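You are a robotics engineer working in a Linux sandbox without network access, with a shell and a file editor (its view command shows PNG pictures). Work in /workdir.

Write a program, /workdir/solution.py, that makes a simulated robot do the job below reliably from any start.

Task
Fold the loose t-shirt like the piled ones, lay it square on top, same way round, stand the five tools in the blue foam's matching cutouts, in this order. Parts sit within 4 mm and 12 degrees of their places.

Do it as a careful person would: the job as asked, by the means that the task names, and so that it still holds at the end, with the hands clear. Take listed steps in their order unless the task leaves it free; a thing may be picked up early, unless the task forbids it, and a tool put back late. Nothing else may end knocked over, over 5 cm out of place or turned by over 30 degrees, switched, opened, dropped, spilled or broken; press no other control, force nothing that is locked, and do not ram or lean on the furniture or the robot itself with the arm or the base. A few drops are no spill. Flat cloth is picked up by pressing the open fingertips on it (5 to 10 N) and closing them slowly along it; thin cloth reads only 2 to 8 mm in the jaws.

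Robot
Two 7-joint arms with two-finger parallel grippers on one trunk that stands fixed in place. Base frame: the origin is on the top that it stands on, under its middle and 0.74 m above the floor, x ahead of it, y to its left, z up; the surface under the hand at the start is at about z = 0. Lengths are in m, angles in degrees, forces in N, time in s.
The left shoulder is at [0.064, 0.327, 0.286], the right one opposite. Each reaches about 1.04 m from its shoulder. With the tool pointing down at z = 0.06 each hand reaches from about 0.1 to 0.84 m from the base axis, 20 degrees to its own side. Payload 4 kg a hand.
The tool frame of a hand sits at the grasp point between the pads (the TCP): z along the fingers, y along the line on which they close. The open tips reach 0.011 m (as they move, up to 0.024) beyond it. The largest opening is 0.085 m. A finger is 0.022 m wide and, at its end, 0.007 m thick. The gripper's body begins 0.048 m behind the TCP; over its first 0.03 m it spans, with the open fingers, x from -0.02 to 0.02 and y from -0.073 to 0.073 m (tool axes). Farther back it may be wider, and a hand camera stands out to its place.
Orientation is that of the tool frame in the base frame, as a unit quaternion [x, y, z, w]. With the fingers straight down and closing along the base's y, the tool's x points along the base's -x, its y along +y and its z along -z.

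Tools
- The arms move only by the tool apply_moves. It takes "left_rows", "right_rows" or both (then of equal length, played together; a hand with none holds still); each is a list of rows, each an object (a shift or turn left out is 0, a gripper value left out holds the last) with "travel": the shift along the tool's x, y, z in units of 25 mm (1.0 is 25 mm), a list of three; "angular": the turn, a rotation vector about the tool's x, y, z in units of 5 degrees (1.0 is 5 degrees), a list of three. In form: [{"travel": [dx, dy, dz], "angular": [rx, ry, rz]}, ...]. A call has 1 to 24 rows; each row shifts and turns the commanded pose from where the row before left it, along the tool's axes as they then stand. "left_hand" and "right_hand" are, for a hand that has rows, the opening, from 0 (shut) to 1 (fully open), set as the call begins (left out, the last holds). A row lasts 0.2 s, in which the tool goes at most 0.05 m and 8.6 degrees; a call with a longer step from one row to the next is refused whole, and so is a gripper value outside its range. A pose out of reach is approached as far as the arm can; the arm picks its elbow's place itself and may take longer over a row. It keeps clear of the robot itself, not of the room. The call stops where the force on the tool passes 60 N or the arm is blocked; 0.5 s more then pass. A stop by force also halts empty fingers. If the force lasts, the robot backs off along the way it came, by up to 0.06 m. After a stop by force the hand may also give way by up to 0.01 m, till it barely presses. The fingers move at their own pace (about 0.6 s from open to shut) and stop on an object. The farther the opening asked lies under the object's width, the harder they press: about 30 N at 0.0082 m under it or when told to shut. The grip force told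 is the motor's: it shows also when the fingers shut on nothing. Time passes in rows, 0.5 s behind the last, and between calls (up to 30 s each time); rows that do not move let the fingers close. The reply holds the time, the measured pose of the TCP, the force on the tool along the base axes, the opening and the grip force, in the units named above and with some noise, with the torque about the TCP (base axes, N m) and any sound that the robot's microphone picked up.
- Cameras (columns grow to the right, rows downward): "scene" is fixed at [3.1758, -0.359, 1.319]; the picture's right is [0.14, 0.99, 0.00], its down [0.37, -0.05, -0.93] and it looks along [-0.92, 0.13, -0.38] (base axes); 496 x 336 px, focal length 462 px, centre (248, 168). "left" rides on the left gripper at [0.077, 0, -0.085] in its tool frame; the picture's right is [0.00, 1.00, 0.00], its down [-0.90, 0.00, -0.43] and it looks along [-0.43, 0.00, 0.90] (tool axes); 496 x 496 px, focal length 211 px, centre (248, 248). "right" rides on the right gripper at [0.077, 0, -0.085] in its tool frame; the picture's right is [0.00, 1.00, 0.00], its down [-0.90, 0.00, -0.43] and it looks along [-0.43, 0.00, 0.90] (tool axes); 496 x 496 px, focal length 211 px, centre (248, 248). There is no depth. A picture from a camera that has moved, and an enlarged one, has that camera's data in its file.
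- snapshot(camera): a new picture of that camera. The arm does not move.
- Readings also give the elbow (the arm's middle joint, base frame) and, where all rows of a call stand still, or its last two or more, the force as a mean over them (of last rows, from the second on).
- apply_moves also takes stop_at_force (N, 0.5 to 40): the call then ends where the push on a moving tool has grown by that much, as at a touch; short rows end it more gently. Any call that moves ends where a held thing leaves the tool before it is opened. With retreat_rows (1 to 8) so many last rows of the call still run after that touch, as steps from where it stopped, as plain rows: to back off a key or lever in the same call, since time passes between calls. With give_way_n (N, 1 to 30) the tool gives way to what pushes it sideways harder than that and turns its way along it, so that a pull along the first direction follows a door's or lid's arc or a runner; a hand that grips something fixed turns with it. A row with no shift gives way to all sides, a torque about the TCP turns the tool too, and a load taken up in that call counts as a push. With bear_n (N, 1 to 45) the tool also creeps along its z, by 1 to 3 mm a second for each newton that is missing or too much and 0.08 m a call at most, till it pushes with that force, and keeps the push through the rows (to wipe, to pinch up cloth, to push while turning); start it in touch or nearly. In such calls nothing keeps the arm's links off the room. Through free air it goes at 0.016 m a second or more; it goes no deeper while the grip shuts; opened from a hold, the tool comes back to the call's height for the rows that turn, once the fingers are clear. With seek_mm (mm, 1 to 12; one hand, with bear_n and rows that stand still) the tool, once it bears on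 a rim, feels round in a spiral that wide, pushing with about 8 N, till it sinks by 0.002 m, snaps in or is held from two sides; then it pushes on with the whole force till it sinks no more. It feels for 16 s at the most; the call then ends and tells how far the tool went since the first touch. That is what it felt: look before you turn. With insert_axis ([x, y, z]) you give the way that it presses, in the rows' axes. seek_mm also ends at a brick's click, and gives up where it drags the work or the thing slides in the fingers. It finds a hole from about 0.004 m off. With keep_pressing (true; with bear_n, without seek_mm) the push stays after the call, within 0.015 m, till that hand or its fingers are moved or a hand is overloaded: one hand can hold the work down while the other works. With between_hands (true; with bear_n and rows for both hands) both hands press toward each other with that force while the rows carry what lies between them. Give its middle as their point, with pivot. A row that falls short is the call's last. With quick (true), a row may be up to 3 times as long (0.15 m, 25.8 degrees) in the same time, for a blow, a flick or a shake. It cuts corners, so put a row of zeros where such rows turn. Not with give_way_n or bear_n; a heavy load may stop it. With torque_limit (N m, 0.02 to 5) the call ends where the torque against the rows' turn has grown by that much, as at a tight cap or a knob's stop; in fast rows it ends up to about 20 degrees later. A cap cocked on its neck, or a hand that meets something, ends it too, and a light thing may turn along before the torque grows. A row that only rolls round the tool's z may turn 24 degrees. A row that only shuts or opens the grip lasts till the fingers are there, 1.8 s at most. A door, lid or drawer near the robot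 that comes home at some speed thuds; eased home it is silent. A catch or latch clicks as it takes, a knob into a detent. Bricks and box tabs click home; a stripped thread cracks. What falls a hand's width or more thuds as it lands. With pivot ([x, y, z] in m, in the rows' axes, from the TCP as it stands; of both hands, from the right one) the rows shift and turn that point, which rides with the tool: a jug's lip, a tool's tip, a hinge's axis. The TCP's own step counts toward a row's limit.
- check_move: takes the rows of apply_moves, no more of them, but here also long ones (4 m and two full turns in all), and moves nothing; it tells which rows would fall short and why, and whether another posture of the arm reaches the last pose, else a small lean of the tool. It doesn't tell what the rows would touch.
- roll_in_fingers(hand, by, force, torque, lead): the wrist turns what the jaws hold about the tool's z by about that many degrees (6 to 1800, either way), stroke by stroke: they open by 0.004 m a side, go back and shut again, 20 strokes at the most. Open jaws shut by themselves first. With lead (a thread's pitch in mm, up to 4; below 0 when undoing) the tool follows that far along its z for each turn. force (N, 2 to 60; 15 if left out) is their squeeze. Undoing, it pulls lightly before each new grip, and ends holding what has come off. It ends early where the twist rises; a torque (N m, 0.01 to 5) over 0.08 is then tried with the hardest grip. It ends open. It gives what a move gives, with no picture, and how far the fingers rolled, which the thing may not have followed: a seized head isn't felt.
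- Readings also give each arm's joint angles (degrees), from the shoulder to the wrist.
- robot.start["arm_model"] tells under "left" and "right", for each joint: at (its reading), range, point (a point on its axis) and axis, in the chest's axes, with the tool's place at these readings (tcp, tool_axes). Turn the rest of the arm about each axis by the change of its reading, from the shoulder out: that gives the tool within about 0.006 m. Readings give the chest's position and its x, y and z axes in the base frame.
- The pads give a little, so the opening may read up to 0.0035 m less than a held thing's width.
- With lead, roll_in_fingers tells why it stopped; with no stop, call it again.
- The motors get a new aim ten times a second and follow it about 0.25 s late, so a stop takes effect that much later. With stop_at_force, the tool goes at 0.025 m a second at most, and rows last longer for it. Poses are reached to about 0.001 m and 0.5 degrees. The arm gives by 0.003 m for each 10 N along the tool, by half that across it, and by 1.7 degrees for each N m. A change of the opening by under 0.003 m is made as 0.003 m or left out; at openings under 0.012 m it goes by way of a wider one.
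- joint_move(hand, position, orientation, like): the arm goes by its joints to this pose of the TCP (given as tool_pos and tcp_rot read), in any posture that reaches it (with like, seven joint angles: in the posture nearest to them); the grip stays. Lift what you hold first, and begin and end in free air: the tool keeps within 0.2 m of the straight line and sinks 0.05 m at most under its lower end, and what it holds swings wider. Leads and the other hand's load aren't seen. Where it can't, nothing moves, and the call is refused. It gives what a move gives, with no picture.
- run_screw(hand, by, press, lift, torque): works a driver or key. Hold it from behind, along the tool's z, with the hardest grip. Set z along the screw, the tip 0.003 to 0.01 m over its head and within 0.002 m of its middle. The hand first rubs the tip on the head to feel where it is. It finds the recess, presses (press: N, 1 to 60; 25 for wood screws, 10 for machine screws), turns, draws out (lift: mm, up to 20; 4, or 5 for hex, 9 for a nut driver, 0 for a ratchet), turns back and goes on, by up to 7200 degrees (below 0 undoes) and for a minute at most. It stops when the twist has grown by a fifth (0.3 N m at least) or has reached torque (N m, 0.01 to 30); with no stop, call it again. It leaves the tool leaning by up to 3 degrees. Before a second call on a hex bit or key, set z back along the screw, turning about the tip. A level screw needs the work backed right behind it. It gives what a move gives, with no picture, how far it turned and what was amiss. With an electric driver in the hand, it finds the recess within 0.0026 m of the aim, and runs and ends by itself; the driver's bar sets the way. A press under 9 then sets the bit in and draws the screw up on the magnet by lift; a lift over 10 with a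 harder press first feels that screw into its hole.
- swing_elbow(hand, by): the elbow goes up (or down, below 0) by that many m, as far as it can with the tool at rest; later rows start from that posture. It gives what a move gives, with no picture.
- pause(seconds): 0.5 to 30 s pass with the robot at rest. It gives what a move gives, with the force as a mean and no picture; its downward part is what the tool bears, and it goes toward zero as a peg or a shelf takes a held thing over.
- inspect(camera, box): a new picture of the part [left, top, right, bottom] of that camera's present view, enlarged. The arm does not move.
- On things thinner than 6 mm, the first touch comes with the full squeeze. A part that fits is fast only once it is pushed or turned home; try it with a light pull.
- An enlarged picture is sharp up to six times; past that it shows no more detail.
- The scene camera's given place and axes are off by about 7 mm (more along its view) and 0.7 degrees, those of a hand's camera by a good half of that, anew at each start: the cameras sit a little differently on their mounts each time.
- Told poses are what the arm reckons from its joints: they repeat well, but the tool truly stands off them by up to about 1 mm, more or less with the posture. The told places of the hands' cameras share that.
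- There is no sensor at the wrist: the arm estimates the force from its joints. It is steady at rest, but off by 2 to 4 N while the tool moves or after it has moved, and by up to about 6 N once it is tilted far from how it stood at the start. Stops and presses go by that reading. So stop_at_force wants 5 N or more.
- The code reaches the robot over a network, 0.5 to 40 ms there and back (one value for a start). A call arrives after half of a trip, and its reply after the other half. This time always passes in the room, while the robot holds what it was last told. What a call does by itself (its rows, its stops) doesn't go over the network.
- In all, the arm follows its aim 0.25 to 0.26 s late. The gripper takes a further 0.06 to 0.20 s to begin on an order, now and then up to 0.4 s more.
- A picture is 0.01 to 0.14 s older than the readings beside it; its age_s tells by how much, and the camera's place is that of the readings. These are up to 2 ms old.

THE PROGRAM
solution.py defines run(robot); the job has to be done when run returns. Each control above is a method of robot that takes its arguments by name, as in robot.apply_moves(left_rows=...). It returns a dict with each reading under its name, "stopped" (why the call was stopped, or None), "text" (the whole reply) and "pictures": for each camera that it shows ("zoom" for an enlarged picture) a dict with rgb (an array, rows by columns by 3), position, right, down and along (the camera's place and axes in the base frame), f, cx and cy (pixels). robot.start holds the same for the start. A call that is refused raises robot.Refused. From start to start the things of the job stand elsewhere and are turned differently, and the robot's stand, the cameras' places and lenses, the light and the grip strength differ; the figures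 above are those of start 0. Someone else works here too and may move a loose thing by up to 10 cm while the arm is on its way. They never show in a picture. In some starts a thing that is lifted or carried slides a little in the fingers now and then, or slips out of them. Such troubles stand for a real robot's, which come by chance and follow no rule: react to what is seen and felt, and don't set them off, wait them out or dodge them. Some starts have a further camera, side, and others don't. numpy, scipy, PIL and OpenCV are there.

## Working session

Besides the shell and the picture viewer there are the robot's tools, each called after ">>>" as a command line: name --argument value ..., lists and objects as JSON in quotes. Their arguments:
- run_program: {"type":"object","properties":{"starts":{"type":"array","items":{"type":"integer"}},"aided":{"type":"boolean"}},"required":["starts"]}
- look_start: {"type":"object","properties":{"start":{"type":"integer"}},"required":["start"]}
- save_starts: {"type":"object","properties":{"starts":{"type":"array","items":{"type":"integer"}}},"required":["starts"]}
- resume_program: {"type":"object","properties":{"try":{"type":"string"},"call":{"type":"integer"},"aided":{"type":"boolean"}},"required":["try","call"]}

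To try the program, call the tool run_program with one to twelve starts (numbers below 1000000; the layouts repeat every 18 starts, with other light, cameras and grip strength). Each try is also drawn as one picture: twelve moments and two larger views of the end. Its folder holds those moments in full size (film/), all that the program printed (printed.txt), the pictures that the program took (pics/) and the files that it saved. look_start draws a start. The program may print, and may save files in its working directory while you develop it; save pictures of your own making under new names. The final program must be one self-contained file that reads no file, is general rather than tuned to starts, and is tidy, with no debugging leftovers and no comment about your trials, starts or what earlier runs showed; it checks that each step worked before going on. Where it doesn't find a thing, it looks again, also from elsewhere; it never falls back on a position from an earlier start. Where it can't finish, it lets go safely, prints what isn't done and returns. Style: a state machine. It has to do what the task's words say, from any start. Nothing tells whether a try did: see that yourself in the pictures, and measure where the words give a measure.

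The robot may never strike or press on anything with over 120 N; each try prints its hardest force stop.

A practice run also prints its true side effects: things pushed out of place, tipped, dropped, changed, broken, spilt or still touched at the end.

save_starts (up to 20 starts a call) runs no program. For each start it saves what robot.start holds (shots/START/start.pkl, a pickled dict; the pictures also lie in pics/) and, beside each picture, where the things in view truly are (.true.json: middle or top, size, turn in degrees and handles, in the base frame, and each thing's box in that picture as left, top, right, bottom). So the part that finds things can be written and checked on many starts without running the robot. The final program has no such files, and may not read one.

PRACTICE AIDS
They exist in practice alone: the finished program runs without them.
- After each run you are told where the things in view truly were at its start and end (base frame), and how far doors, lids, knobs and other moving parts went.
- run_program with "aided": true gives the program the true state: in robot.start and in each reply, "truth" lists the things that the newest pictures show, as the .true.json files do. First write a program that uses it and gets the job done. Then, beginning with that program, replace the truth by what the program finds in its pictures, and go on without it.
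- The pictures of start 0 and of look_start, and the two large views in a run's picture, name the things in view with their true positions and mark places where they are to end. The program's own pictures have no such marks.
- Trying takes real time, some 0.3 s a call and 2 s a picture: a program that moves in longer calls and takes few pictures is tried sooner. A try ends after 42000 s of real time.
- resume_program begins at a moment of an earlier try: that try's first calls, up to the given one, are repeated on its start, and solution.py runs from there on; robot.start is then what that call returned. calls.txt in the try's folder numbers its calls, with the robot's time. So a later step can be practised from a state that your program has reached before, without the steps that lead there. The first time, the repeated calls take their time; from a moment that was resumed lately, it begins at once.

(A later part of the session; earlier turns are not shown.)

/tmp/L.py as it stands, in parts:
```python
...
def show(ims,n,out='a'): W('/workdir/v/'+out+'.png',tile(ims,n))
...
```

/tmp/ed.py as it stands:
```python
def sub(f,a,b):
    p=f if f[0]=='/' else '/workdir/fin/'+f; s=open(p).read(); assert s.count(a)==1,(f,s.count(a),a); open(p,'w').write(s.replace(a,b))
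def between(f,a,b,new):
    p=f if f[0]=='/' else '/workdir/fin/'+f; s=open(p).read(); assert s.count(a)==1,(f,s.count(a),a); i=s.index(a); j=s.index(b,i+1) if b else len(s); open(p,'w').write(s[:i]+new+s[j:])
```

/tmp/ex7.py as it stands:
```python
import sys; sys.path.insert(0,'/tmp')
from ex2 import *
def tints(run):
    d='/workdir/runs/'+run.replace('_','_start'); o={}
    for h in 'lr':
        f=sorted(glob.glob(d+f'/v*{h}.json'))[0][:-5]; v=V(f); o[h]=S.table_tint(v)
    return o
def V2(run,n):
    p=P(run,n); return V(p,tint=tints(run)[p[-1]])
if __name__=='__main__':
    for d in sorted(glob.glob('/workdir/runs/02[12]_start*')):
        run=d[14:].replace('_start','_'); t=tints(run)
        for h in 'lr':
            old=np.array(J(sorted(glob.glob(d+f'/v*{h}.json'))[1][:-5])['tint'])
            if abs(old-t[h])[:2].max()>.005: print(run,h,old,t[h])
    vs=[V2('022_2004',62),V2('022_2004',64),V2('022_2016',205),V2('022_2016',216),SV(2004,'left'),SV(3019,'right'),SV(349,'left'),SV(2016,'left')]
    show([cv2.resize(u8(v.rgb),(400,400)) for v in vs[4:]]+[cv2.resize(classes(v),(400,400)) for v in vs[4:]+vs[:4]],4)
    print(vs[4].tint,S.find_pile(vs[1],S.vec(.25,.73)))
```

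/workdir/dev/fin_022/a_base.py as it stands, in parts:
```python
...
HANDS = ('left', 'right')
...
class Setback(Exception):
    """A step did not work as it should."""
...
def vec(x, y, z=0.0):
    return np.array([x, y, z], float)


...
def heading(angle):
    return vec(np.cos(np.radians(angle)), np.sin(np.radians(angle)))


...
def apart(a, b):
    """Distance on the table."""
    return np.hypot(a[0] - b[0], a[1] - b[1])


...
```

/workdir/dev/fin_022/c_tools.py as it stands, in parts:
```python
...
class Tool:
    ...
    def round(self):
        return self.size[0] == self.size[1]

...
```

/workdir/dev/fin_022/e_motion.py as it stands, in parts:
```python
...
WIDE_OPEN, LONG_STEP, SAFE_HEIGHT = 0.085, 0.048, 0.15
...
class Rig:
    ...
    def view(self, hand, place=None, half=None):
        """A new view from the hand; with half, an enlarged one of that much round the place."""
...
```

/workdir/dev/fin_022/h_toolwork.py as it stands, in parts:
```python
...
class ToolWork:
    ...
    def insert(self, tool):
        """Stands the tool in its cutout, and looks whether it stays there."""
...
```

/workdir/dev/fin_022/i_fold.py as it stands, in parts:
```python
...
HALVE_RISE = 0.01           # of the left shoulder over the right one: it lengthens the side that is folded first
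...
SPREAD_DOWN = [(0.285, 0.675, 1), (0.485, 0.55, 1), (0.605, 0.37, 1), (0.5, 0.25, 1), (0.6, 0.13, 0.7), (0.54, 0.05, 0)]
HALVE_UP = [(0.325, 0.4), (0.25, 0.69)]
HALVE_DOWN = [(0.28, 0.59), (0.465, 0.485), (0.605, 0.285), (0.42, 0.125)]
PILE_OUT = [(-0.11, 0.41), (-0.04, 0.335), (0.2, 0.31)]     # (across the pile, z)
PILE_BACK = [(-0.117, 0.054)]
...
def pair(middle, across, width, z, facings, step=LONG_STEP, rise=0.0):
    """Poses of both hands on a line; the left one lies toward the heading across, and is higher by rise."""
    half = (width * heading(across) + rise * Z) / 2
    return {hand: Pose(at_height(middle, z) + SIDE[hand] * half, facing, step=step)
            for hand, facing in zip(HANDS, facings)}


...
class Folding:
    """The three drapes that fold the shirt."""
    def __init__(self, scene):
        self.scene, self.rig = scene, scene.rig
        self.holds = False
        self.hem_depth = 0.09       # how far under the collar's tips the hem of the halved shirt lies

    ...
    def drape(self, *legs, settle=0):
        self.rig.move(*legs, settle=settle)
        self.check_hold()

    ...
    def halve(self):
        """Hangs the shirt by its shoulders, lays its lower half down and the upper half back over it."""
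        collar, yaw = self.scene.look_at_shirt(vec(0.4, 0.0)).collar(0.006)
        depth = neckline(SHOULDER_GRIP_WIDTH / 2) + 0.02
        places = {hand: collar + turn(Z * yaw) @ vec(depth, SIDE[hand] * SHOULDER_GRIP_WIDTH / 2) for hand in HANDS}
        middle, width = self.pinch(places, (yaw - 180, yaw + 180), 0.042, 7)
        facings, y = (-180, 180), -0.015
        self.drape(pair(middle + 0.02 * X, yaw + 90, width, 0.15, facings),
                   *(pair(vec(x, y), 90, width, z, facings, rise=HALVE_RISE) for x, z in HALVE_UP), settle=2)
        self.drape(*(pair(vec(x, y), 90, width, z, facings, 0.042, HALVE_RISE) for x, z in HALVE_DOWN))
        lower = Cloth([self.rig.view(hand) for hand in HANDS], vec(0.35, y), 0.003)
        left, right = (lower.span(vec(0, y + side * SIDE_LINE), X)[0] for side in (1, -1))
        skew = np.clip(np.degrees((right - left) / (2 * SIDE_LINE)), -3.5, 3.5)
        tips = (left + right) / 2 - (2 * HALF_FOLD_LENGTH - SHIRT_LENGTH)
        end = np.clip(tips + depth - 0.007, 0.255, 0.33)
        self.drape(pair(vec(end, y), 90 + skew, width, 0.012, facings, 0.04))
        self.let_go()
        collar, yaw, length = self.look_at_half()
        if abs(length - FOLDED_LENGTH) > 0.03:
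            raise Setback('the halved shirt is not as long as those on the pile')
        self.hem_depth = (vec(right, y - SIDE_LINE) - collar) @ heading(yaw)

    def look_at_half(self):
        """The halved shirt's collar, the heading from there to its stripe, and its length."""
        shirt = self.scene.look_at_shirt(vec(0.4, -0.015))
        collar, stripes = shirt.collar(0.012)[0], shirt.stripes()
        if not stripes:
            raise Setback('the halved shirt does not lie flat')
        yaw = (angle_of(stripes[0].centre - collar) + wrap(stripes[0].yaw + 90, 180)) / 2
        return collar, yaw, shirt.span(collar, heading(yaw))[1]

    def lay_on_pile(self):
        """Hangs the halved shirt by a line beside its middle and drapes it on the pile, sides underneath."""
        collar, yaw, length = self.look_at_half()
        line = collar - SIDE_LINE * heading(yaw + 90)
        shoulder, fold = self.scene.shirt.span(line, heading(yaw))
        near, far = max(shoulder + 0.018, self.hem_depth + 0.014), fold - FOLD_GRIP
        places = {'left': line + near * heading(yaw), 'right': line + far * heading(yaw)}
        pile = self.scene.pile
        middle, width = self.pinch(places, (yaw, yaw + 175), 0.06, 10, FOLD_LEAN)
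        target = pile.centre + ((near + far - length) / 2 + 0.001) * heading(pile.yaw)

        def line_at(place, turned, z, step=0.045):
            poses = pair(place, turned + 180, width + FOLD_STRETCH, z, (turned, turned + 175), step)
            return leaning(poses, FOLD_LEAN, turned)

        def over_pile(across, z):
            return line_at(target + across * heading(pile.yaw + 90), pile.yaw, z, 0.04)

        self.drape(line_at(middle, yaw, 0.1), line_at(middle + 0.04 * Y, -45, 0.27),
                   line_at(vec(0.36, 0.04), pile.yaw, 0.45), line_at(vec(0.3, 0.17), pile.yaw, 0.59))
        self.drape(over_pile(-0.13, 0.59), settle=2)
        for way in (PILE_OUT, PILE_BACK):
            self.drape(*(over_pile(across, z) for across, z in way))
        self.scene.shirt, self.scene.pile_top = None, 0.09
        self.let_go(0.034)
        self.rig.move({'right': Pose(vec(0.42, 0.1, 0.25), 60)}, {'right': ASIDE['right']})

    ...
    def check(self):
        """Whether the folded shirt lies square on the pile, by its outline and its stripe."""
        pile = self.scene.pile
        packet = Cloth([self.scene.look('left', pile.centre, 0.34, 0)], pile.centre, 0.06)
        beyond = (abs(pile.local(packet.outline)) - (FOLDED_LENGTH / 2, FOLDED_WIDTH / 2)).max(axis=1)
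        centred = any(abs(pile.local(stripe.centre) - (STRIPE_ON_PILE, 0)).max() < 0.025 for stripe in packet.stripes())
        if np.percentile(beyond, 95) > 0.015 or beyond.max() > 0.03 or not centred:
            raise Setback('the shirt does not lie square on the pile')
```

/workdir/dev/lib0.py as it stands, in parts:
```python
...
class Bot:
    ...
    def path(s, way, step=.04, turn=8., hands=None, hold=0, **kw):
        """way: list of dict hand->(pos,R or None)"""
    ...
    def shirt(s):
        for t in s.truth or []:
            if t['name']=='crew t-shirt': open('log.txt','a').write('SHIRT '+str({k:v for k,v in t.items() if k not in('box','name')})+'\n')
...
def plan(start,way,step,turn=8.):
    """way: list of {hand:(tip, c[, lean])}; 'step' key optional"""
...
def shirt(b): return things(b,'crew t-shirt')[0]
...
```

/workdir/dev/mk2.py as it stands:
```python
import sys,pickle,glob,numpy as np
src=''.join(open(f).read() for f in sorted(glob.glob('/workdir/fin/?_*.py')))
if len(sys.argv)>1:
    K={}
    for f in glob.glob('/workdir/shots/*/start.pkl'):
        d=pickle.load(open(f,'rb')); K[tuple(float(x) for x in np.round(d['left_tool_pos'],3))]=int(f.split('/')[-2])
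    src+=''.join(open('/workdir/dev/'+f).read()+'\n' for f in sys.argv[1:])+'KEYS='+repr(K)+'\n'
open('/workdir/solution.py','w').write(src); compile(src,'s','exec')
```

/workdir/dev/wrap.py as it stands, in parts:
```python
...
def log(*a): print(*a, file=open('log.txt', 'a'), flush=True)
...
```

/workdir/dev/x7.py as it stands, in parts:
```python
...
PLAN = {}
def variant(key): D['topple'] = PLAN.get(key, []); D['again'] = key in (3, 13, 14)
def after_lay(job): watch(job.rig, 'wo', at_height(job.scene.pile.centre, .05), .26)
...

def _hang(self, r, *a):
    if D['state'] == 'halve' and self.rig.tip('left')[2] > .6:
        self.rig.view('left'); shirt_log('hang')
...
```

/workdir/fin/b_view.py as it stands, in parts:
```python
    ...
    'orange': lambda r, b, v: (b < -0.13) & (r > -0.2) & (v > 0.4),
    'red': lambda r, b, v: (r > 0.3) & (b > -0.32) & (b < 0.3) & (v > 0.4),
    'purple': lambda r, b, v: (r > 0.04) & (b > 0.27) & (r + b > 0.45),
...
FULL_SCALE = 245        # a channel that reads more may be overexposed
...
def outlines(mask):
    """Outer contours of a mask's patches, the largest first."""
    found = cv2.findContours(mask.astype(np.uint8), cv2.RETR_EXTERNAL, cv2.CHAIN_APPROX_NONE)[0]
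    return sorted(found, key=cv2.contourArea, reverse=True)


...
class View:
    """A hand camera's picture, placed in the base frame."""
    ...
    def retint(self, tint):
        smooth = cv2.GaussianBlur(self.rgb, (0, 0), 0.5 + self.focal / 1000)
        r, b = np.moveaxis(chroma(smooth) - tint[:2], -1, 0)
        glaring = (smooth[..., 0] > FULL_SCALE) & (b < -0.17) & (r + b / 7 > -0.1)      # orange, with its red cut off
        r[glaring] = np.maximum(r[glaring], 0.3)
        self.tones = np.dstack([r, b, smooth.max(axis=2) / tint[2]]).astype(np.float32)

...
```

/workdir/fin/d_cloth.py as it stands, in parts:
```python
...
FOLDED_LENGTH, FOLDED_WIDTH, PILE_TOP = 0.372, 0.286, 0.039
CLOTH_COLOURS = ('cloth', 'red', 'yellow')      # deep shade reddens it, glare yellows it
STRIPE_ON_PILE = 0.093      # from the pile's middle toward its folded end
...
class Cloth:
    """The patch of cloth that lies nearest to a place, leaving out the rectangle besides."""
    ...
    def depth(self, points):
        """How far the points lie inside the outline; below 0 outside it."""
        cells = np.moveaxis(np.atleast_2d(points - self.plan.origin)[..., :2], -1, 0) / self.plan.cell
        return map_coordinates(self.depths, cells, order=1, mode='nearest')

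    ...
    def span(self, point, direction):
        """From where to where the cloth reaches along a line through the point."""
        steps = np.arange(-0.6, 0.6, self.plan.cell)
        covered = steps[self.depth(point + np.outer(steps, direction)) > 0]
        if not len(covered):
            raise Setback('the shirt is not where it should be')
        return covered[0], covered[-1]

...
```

View /workdir/v/a.png

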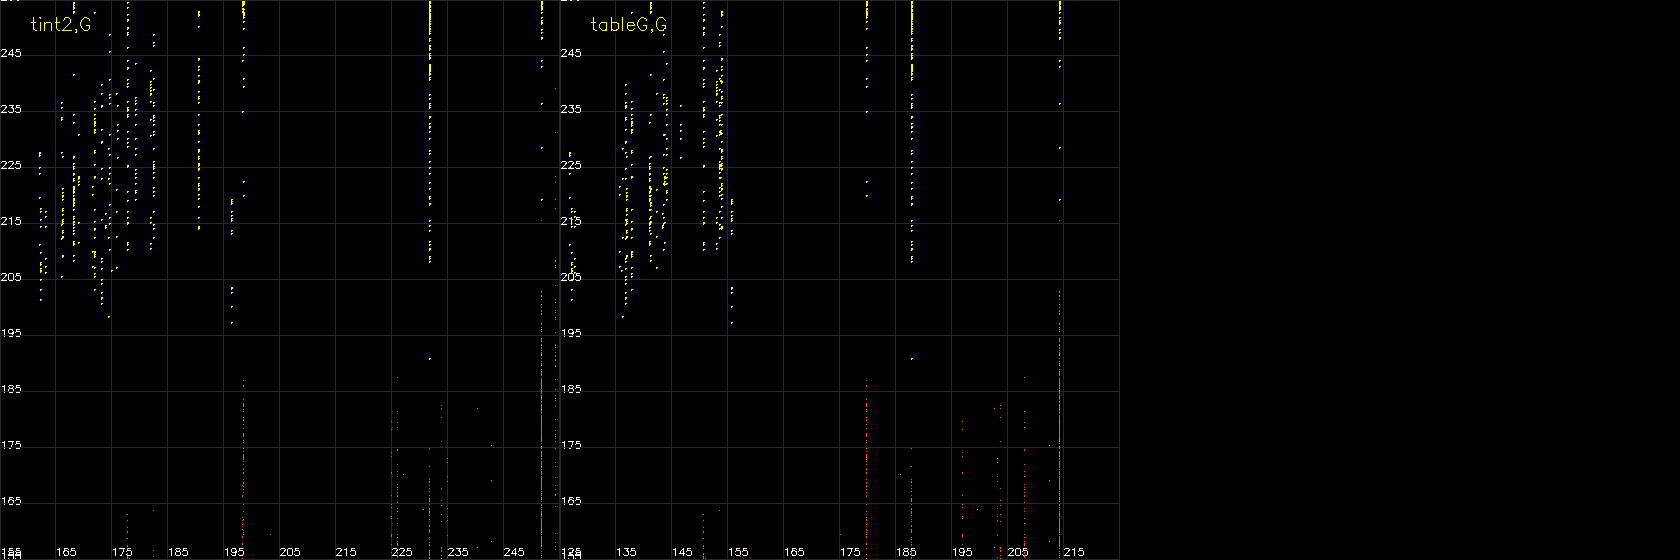

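```bash
cd /workdir; python3 - <<'E'
import sys; sys.path.insert(0,'/tmp')
from ed import *
sub('b_view.py',"""        glaring = (smooth[..., 0] > FULL_SCALE) & (b < -0.17) & (r + b / 7 > -0.1)      # orange, with its red cut off
        r[glaring] = np.maximum(r[glaring], 0.3)
""","""        cut_off = (smooth[..., 0] > FULL_SCALE) & (smooth[..., 1] < max(195, 0.92 * tint[2])) & (b < -0.17)
        r[cut_off] = np.maximum(r[cut_off], 0.3)        # overexposed orange would pass for yellow
""")
sub('b_view.py',"""    'red': lambda""","""    'glare': lambda r, b, v: (b < -0.17) & (v > 0.95),
    'red': lambda""")
sub('d_cloth.py',"('cloth', 'red', 'yellow')      # deep shade reddens it, glare yellows it","('cloth', 'red', 'glare')")
E
cat > /tmp/ex8.py <<'E'
import sys,re; sys.path.insert(0,'/tmp')
from ex7 import *
O=types.ModuleType('O'); sys.modules['O']=O
exec(compile(''.join(open(f).read() for f in sorted(glob.glob('/workdir/dev/fin_022/?_*.py'))),'fin','exec'),O.__dict__)
def VO(p):
    j=J(p); cam={k:np.array(v) for k,v in j['cam'].items()}; cam['rgb']=cv2.imread(p+'.png')[...,::-1]
    return O.View(cam,np.array(j['pos']),np.array(j['rot']),j['gap'],np.array(j['mount']),np.array(j['tint']))
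if __name__=='__main__':
  ims=[]
  for d in sorted(glob.glob('/workdir/runs/020_start*')+glob.glob('/workdir/runs/02[12]_start*')):
    run=d[14:].replace('_start','_'); T=tints(run); out=[]
    for l in open(d+'/log.txt'):
        m=re.match(r'   (SHIRT|pile|topview) v(\d+)',l)
        if not m: continue
        n=int(m[2]); ps=[P(run,k) for k in ((n-1,n) if m[1]=='SHIRT' else (n,))]
        new=[V(p,tint=T[p[-1]]) for p in ps]; old=[VO(p) for p in ps]
        c=np.mean([J(p)['pos'] for p in ps],axis=0)*(1,1,0); z=.005 if m[1]=='SHIRT' else .039
        try: a=O.Cloth(old,c,z); b=S.Cloth(new,c,z)
        except Exception as e: out.append(f'{n}:ERR'); continue
        dd=max(np.percentile(abs(a.depth(b.outline)),99),np.percentile(abs(b.depth(a.outline)),99))
        out.append(f'{n}:{dd*1000:.0f}')
        if dd>.008:
            im=u8(b.plan.rgb); cv2.drawContours(im,S.outlines(a.mask),-1,(0,0,255),2); cv2.drawContours(im,S.outlines(b.mask),-1,(0,255,0),2); ims.append(lab(cv2.resize(im[::-1,::-1],(350,350)),f'{run} {n}'))
    print(run,*out)
  show(ims[:20],5)
E
time python3 /tmp/ex8.py
```

```text
020_1 61:2 66:2 202:2 219:4 249:11 253:2 255:3 261:3 269:3 276:13 280:4 311:15 315:7 322:3 328:4
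020_1010 64:2 69:2 170:1 193:2 223:2 227:2 229:2 235:1 243:2 250:2 254:2 286:3 289:2 296:2 302:2
020_1013 64:2 69:2 180:2 201:3 231:3 235:2 237:2 245:90 252:2 259:2 265:2 269:4 299:3 302:3 309:3
020_1014 64:3 69:5 167:5 184:5 214:4 218:3 220:3 226:2 234:3 241:3 248:3 254:3 258:4 288:9 291:9 298:3 304:3
020_1018 61:2 66:2 164:2 182:2 212:2 216:2 218:2 224:2 232:2 239:2 243:2 275:2 278:2 285:1 291:2
020_1019 64:3 69:2 167:2 184:2 212:3 216:3 218:3 224:3 232:11 239:3 243:2 274:11 276:3 283:3 289:11
020_1020 64:2 69:2 167:2 186:2 216:2 220:2 222:2 228:2 236:2 243:2 247:2 279:2 282:3 289:2 295:2
020_1024 64:3 69:2 167:2 184:2 214:3 218:3 220:2 226:2 234:2 241:2 245:2 275:3 278:4 285:3 291:2
020_1025 61:2 66:3 166:2 184:3 214:3 218:2 220:2 226:2 234:2 241:2 245:4 275:3 278:8 285:3 291:2
020_13 61:2 66:2 165:2 182:5 208:2 212:2 214:2 220:2 228:6 235:2 239:4 271:2 274:3 281:4 287:2
020_4 64:2 69:2 168:2 185:2 213:3 217:2 219:2 227:2 234:2 241:2 247:2 251:4 282:3 286:4 293:2
020_9 61:2 66:2 162:2 179:4 209:3 213:2 215:2 221:3 229:2 236:2 240:3 273:4 277:4 284:3 290:3
021_0 61:2 66:2 166:2 185:2 215:2 219:2 221:2 227:2 235:2 242:2 246:2 278:3 281:3 288:2 294:2
021_1 61:2 66:2 166:2 189:14 217:9 221:2 223:3 229:3 237:101 244:15 248:3 280:12 283:16 290:5 296:4
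021_1013 64:2 69:2 182:2 199:2 227:3 231:2 233:2 241:98 248:2 255:2 259:3 290:3 292:4 299:2
021_1014 64:3 69:14 167:6 184:4 216:4 220:2 222:3 228:2 236:89 243:3 250:2 256:3 260:4 295:6 297:6 304:5
021_1018 61:2 66:2 167:2 185:2 213:2 217:2 219:2 225:2 233:2 240:2 244:2 275:2 277:2 283:3 290:2
021_1020 64:2 69:2 167:2 186:3 218:2 222:2 224:2 230:2 238:2 245:2 249:2 281:2 284:2 290:3 297:2
021_1024 64:3 69:2 167:2 184:3 216:2 220:3 222:2 228:2 236:10 243:2 247:2 280:3 282:4 289:2 295:3
021_15 64:2 69:1 171:2 194:2 220:2 224:2 226:2 232:2 239:2 244:2 275:2 277:3 284:3 290:2
021_4 64:2 69:2 168:2 185:3 215:13 219:2 221:2 229:96 236:2 243:2 247:10 278:3 282:3 289:2
021_7 61:1 66:2 158:2 175:2 203:2 207:1 209:1 217:100 224:1 231:2 235:2 269:2 272:2 279:2
021_8 64:1 69:1 168:1 185:1 213:1 217:1 219:1 225:1 233:1 240:2 244:1 277:2 279:2 286:1 292:1
021_9 61:2 66:2 183:2 202:2 230:3 234:2 236:2 242:2 250:2 257:2 261:3 293:4 296:4 303:3 309:3
022_13 61:2 66:2 159:2 177:2 206:3 210:2 237:3 241:2 243:2 249:2 257:2 264:2 268:2 301:3 305:2 311:2 318:2 324:2
022_14 64:1 69:2 167:1 184:1 211:1 215:2 246:2 250:1 252:1 258:1 266:1 273:2 277:4 311:1 318:1 324:1
022_2000 64:2 69:2 170:2 187:2 216:3 220:2 222:2 228:2 236:2 243:3 247:2 281:2 284:3 291:2 297:2
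022_2003 64:1 69:2 182:2 199:3 230:2 234:2 236:2 244:100 251:2 258:3 262:3 296:3 298:3 305:2
022_2004
022_2008 61:2 66:11 164:2 182:2 213:3 217:3 246:6 250:3 252:3 258:2 266:5 273:2 277:5 303:9 309:12 316:22
022_2009 64:2 69:2 185:2 203:3 234:3 238:2 240:2 246:2 254:2 261:2 265:3 299:6 302:4 309:3 315:3
022_2010 64:2 69:2 202:2 219:2 250:2 254:2 256:2 262:2 270:2 277:2 281:2 311:2 314:2 321:1 327:2
022_2014 64:3 69:2 167:2 184:3 215:4 219:3 221:2 227:2 235:2 242:2 246:4 276:12 279:4 286:3 292:3
022_2015 61:2 66:2 174:11 198:3 229:3 233:2 235:2 241:2 249:2 256:2 260:4 291:3 293:3 300:2 306:2
022_2016 61:8 66:14 167:14 186:93 217:67 221:64 225:47
022_3 64:3 69:25 167:26 184:7 215:14 219:12 223:20
real	4m31.381s
user	4m25.260s
sys	0m19.768s
```

View /workdir/v/a.png

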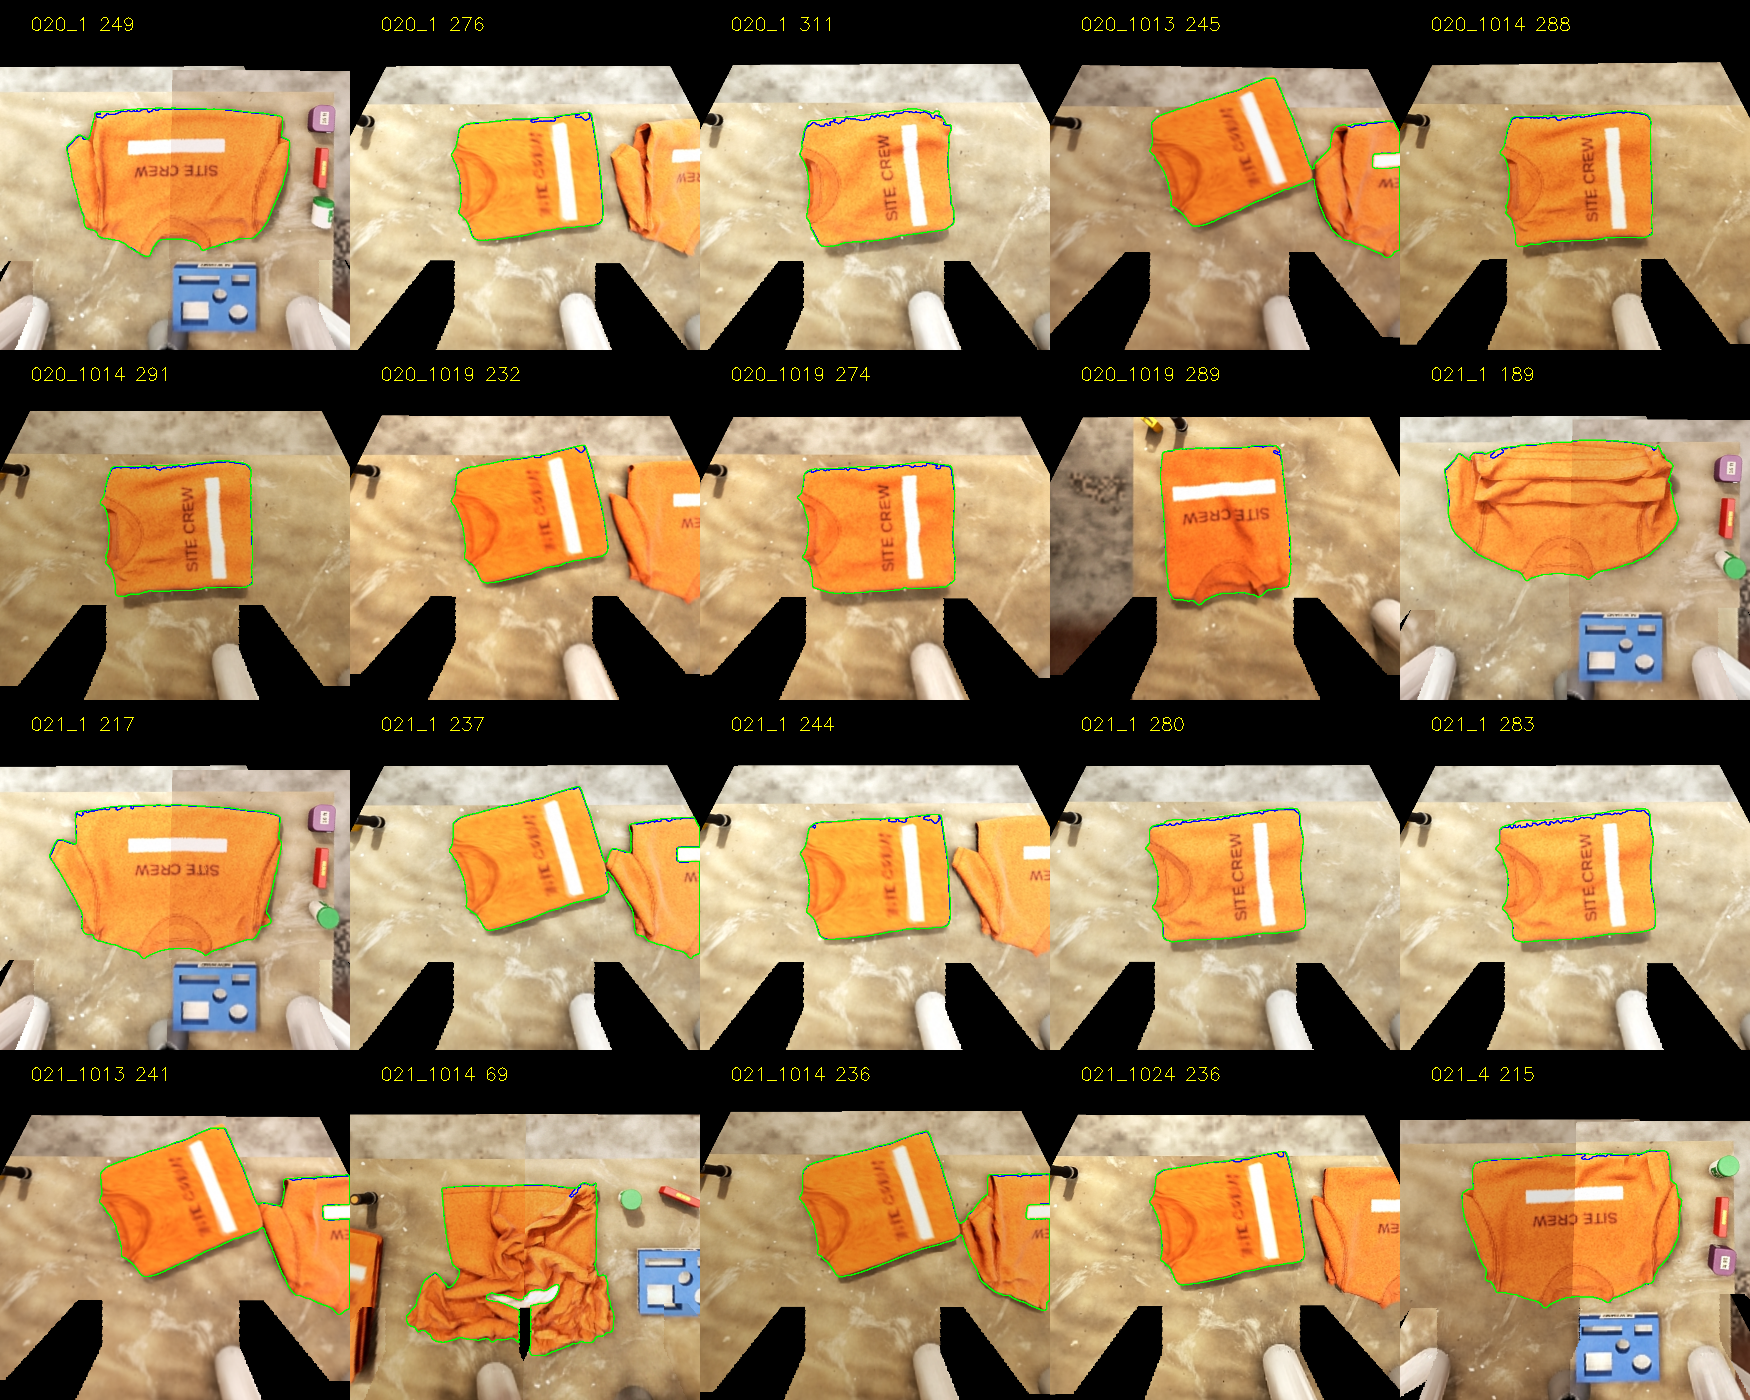

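```bash
cd /workdir; python3 - <<'E'
import sys; sys.path.insert(0,'/tmp')
from ed import *
sub('i_fold.py',"""HALVE_UP = [(0.325, 0.4), (0.25, 0.69)]
HALVE_DOWN = [(0.28, 0.59), (0.465, 0.485), (0.605, 0.285), (0.42, 0.125)]
""","""HALVE_UP = [(0.325, 0.4), (0.225, 0.69)]
HEM_DOWN, HEM_DRAG = (0.225, 0.595), (0.38, 0.585)      # the table stills the hem; dragged, it can't roll under
HALVE_DOWN = [(0.465, 0.485), (0.605, 0.285), (0.42, 0.125)]
""")
between('i_fold.py',"        facings, y = (-180, 180), -0.015\n","        lower = Cloth(","""        facings, y = (-180, 180), -0.015

        def legs(way, step):
            return [pair(vec(x, y), 90, width, z, facings, step, HALVE_RISE) for x, z in way]

        self.drape(pair(middle + 0.02 * X, yaw + 90, width, 0.15, facings), *legs(HALVE_UP, LONG_STEP), settle=2)
        self.drape(*legs([HEM_DOWN], 0.035), settle=2)
        self.drape(*legs([HEM_DRAG], 0.028), *legs(HALVE_DOWN, 0.042))
""")
sub('i_fold.py',"""        collar, yaw, length = self.look_at_half()
        if abs(length - FOLDED_LENGTH) > 0.03:
            raise Setback('the halved shirt is not as long as those on the pile')
""","""        collar, yaw = self.look_at_half()
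""")
sub('i_fold.py',"""        \"\"\"The halved shirt's collar, the heading from there to its stripe, and its length.\"\"\"""","""        \"\"\"The halved shirt's collar and the heading from there to its stripe; notes its length.\"\"\"""")
sub('i_fold.py',"""        return collar, yaw, shirt.span(collar, heading(yaw))[1]
""","""        self.length = shirt.span(collar, heading(yaw))[1]
        return collar, yaw
""")
sub('i_fold.py',"""        collar, yaw, length = self.look_at_half()
        line =""","""        collar, yaw = self.look_at_half()
        line =""")
sub('i_fold.py',"(near + far - length)","(near + far - self.length)")
sub('i_fold.py',"""        self.hem_depth = 0.09 ""","""        self.length = None          # of the halved shirt
        self.hem_depth = 0.09 """)
sub('i_fold.py',"""        \"\"\"Whether the folded shirt lies square on the pile, by its outline and its stripe.\"\"\"
""","""        \"\"\"Whether the folded shirt lies square on the pile, by its length, its outline and its stripe.\"\"\"
        if abs(self.length - FOLDED_LENGTH) > 0.025:
            raise Setback('the folded shirt is not as long as those on the pile')
""")
E
cat /tmp/dry6.py; cat /tmp/hl.py; python3 dev/names.py
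```

```text
from L import *
import fake,os
os.makedirs('/tmp/dry',exist_ok=True); os.chdir('/tmp/dry')
M=types.ModuleType('M'); sys.modules['M']=M; exec(compile(open('/workdir/solution.py').read(),'sol','exec'),M.__dict__)
M.Rig.call=M._call
f=fake.Fake(7); job=M.Job(f); M.D['job']=job; rig=job.rig
for h,p in M.pair(M.vec(.33,0),90,.37,.16,(-180,180)).items(): rig.travel(h,p)
for x,z in M.HALVE_UP+M.HALVE_DOWN:
    rig.move(M.pair(M.vec(x,-.015),90,.37,z,(-180,180),rise=.01)); print(*[f"{h[0]} {rig.tip(h).round(3)} lean{rig.pose(h).lean[:2].round()} f{rig.pose(h).facing:.0f} q{f.q[h].round()}" for h in M.HANDS])
import sys,re; sys.path.insert(0,'/tmp')
from L import *
for d in sorted(sum([glob.glob(f'/workdir/runs/{r}_start*') for r in sys.argv[1:]],[])):
    txt=open(d+'/log.txt').read().replace('np.float64','').replace('array','')
    if 'STATE halve' not in txt: continue
    part=txt[txt.index('STATE halve'):]; part=part[:part.index('STATE',10)]
    L=part.split('\n'); h=[l for l in L if l.startswith('   half')]
    if not h: continue
    c,yaw,length=eval(h[0][8:h[0].index('hem')])
    mv=[l for l in L if l.startswith('[') and '| l' in l and '| r' in l]
    def tips(l): return [np.array(x.split(),float) for x in re.findall(r'\| . \[(.*?)\]',l)]
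    k=[i for i,l in enumerate(mv) if .1<tips(l)[0][2]<.14 and .38<tips(l)[0][0]<.46][0]
    n=int(mv[k][1:mv[k].index(']')]); run=d[14:].replace('_start','_')
    lower=S.Cloth([V(P(run,n+1)),V(P(run,n+2))],S.vec(.35,-.015),.003)
    sp=[lower.span(S.vec(0,-.015+y),S.X)[0] for y in (.138,0,-.138)]
    e=tips(mv[k+1]); t=[t for t in V(P(run,n+1)).truth if t['name']=='crew t-shirt']
    hem=[x[0] for x in t[0]['own_corners'][:2]] if t else None
    gaps=re.findall(r' g(\S+)',mv[k])
    print(run.ljust(9),'hem seen',np.round(sp,3),'true',hem,'end',round(e[0][0],3),round(e[1][0],3),'collar',round(c[0],3),'end-collar %.3f'%((e[0][0]+e[1][0])/2-c[0]),'len %.3f'%length,'fold %.3f'%(c[0]+length),'gaps',gaps)
undefined set()
unused {'park_tools', 'return_foam', 'return_pile', 'stand_tools', 'check_fold', 'fetch_pile', 'survey', 'retire', 'clear_foam', 'pat_fold'}
```

```bash
cd /workdir; python3 - <<'E'
s=open('dev/x5.py').read()
print(s[:400])
base=open('dev/x7.py').read()
base=base[:base.index('def _hang')].replace("; D['again'] = key in (3, 13, 14)","")
base+='''_drape = Folding.drape
def drape(self, *legs, settle=0):
    _drape(self, *legs, settle=settle)
    if D['state'] != 'halve': return
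    tip = self.rig.tip('left')
    def note(tag):
        lower = None
        if tag == 'mid':
            c = Cloth([self.rig.view(h) for h in HANDS], vec(.35, -.015), .003); lower = np.round([c.span(vec(0, -.015 + y), X)[0] for y in (.138, 0, -.138)], 3)
        else: self.rig.view('left')
        log('   CYC', tag, D['n'], lower, D['truth'].get('crew t-shirt', {}).get('own_corners', [0, 0])[:2])
    if tip[2] > .55: note('hang' if tip[2] > .65 else 'down')
    elif .1 < tip[2] < .15 and tip[0] > .38:
        note('mid'); width = apart(tip, self.rig.tip('right'))
        def way(w, step): return [pair(vec(x, -.015), 90, width, z, (-180, 180), step, HALVE_RISE) for x, z in w]
        for k in range(3):
            _drape(self, *way([(.45, .35), (.36, .66), (.225, .69)], LONG_STEP), settle=k); note('hang')
            _drape(self, *way([HEM_DOWN], .035), settle=2); note('down')
            _drape(self, *way([HEM_DRAG], .028), *way(HALVE_DOWN, .042)); note('mid')
Folding.drape = drape
'''
open('dev/x8.py','w').write(base)
E
python3 dev/mk2.py wrap.py x8.py; sed -i 's/for x,z in M.HALVE_UP+M.HALVE_DOWN:/for x,z in M.HALVE_UP+[M.HEM_DOWN,M.HEM_DRAG]+M.HALVE_DOWN+[(.45,.35),(.36,.66),(.225,.69)]:/' /tmp/dry6.py; cd /tmp; python3 dry6.py
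```

```text
def shirt_log(tag): log('   T', tag, {k: v for k, v in D['truth'].get('crew t-shirt', {}).items() if k not in ('box', 'name')})
PLAN = {9: [('penlight', 0)], 1: [('padlock', 0)], 4: [('penlight', 0)], 13: [('padlock', 90)]}
def variant(key): D['topple'] = PLAN.get(key, [])
def after_lay(job): watch(job.rig, 'wo', at_height(job.scene.pile.centre, .05), .26)
def after_check(job):
    log('   slabs',
l [0.325 0.17  0.405] lean[0. 0.] f-180 q[ 30.  -0.  -1.  85.  -0.  96. 149.] r [ 0.325 -0.2    0.395] lean[0. 0.] f180 q[ 14.  -2. -11.  88.  -0.  94. 155.]
l [0.225 0.17  0.695] lean[ 30. -29.] f-180 q[ 33. -22.   0.  54.  -8. 106. 142.] r [ 0.225 -0.2    0.685] lean[31. 24.] f180 q[ 18. -23.   0.  53. -14. 111. 153.]
l [0.225 0.17  0.6  ] lean[ 20. -19.] f-180 q[ 32. -21.  -3.  67.  -5. 106. 142.] r [ 0.225 -0.2    0.59 ] lean[22. 17.] f180 q[ 16. -24.  -4.  71. -10. 107. 155.]
l [0.38 0.17 0.59] lean[ 20. -10.] f-180 q[ 30.  -2.   4.  54.   0. 106. 153.] r [ 0.38 -0.2   0.58] lean[19.  8.] f180 q[ 15.  -3.  -6.  57.  -1. 106. 159.]
l [0.465 0.17  0.49 ] lean[ 7. -3.] f-180 q[ 26.  14.   7.  52.  -2. 106. 160.] r [ 0.465 -0.2    0.48 ] lean[6. 2.] f180 q[ 15.  14.  -4.  55.   1. 106. 162.]
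l [0.605 0.17  0.29 ] lean[0. 0.] f-180 q[ 19.  37.   5.  53.  -3.  90. 166.] r [ 0.605 -0.2    0.28 ] lean[0. 0.] f180 q[ 13.  36.  -1.  57.   1.  88. 166.]
l [0.42 0.17 0.13] lean[-0. -0.] f-180 q[ 25.  22.   2. 110.  -1.  48. 157.] r [ 0.42 -0.2   0.12] lean[-0.  0.] f180 q[ 18.  22.  -3. 112.   1.  45. 159.]
l [0.45  0.17  0.355] lean[0. 0.] f-180 q[ 24.  15.   3.  76.  -1.  89. 158.] r [ 0.45  -0.2    0.345] lean[ 0. -0.] f180 q[ 17.  13.  -2.  80.   0.  87. 161.]
l [0.36  0.17  0.665] lean[ 30. -16.] f-180 q[ 27.  -7.  -0.  47.  -0. 106. 152.] r [ 0.36  -0.2    0.655] lean[30. 13.] f180 q[ 20.  -8.  -2.  50.  -1. 106. 158.]
l [0.225 0.17  0.695] lean[ 30. -29.] f-180 q[ 30. -22.  -0.  54. -10. 107. 144.] r [ 0.225 -0.2    0.685] lean[31. 24.] f180 q[ 22. -23.   0.  53. -11. 111. 151.]
```

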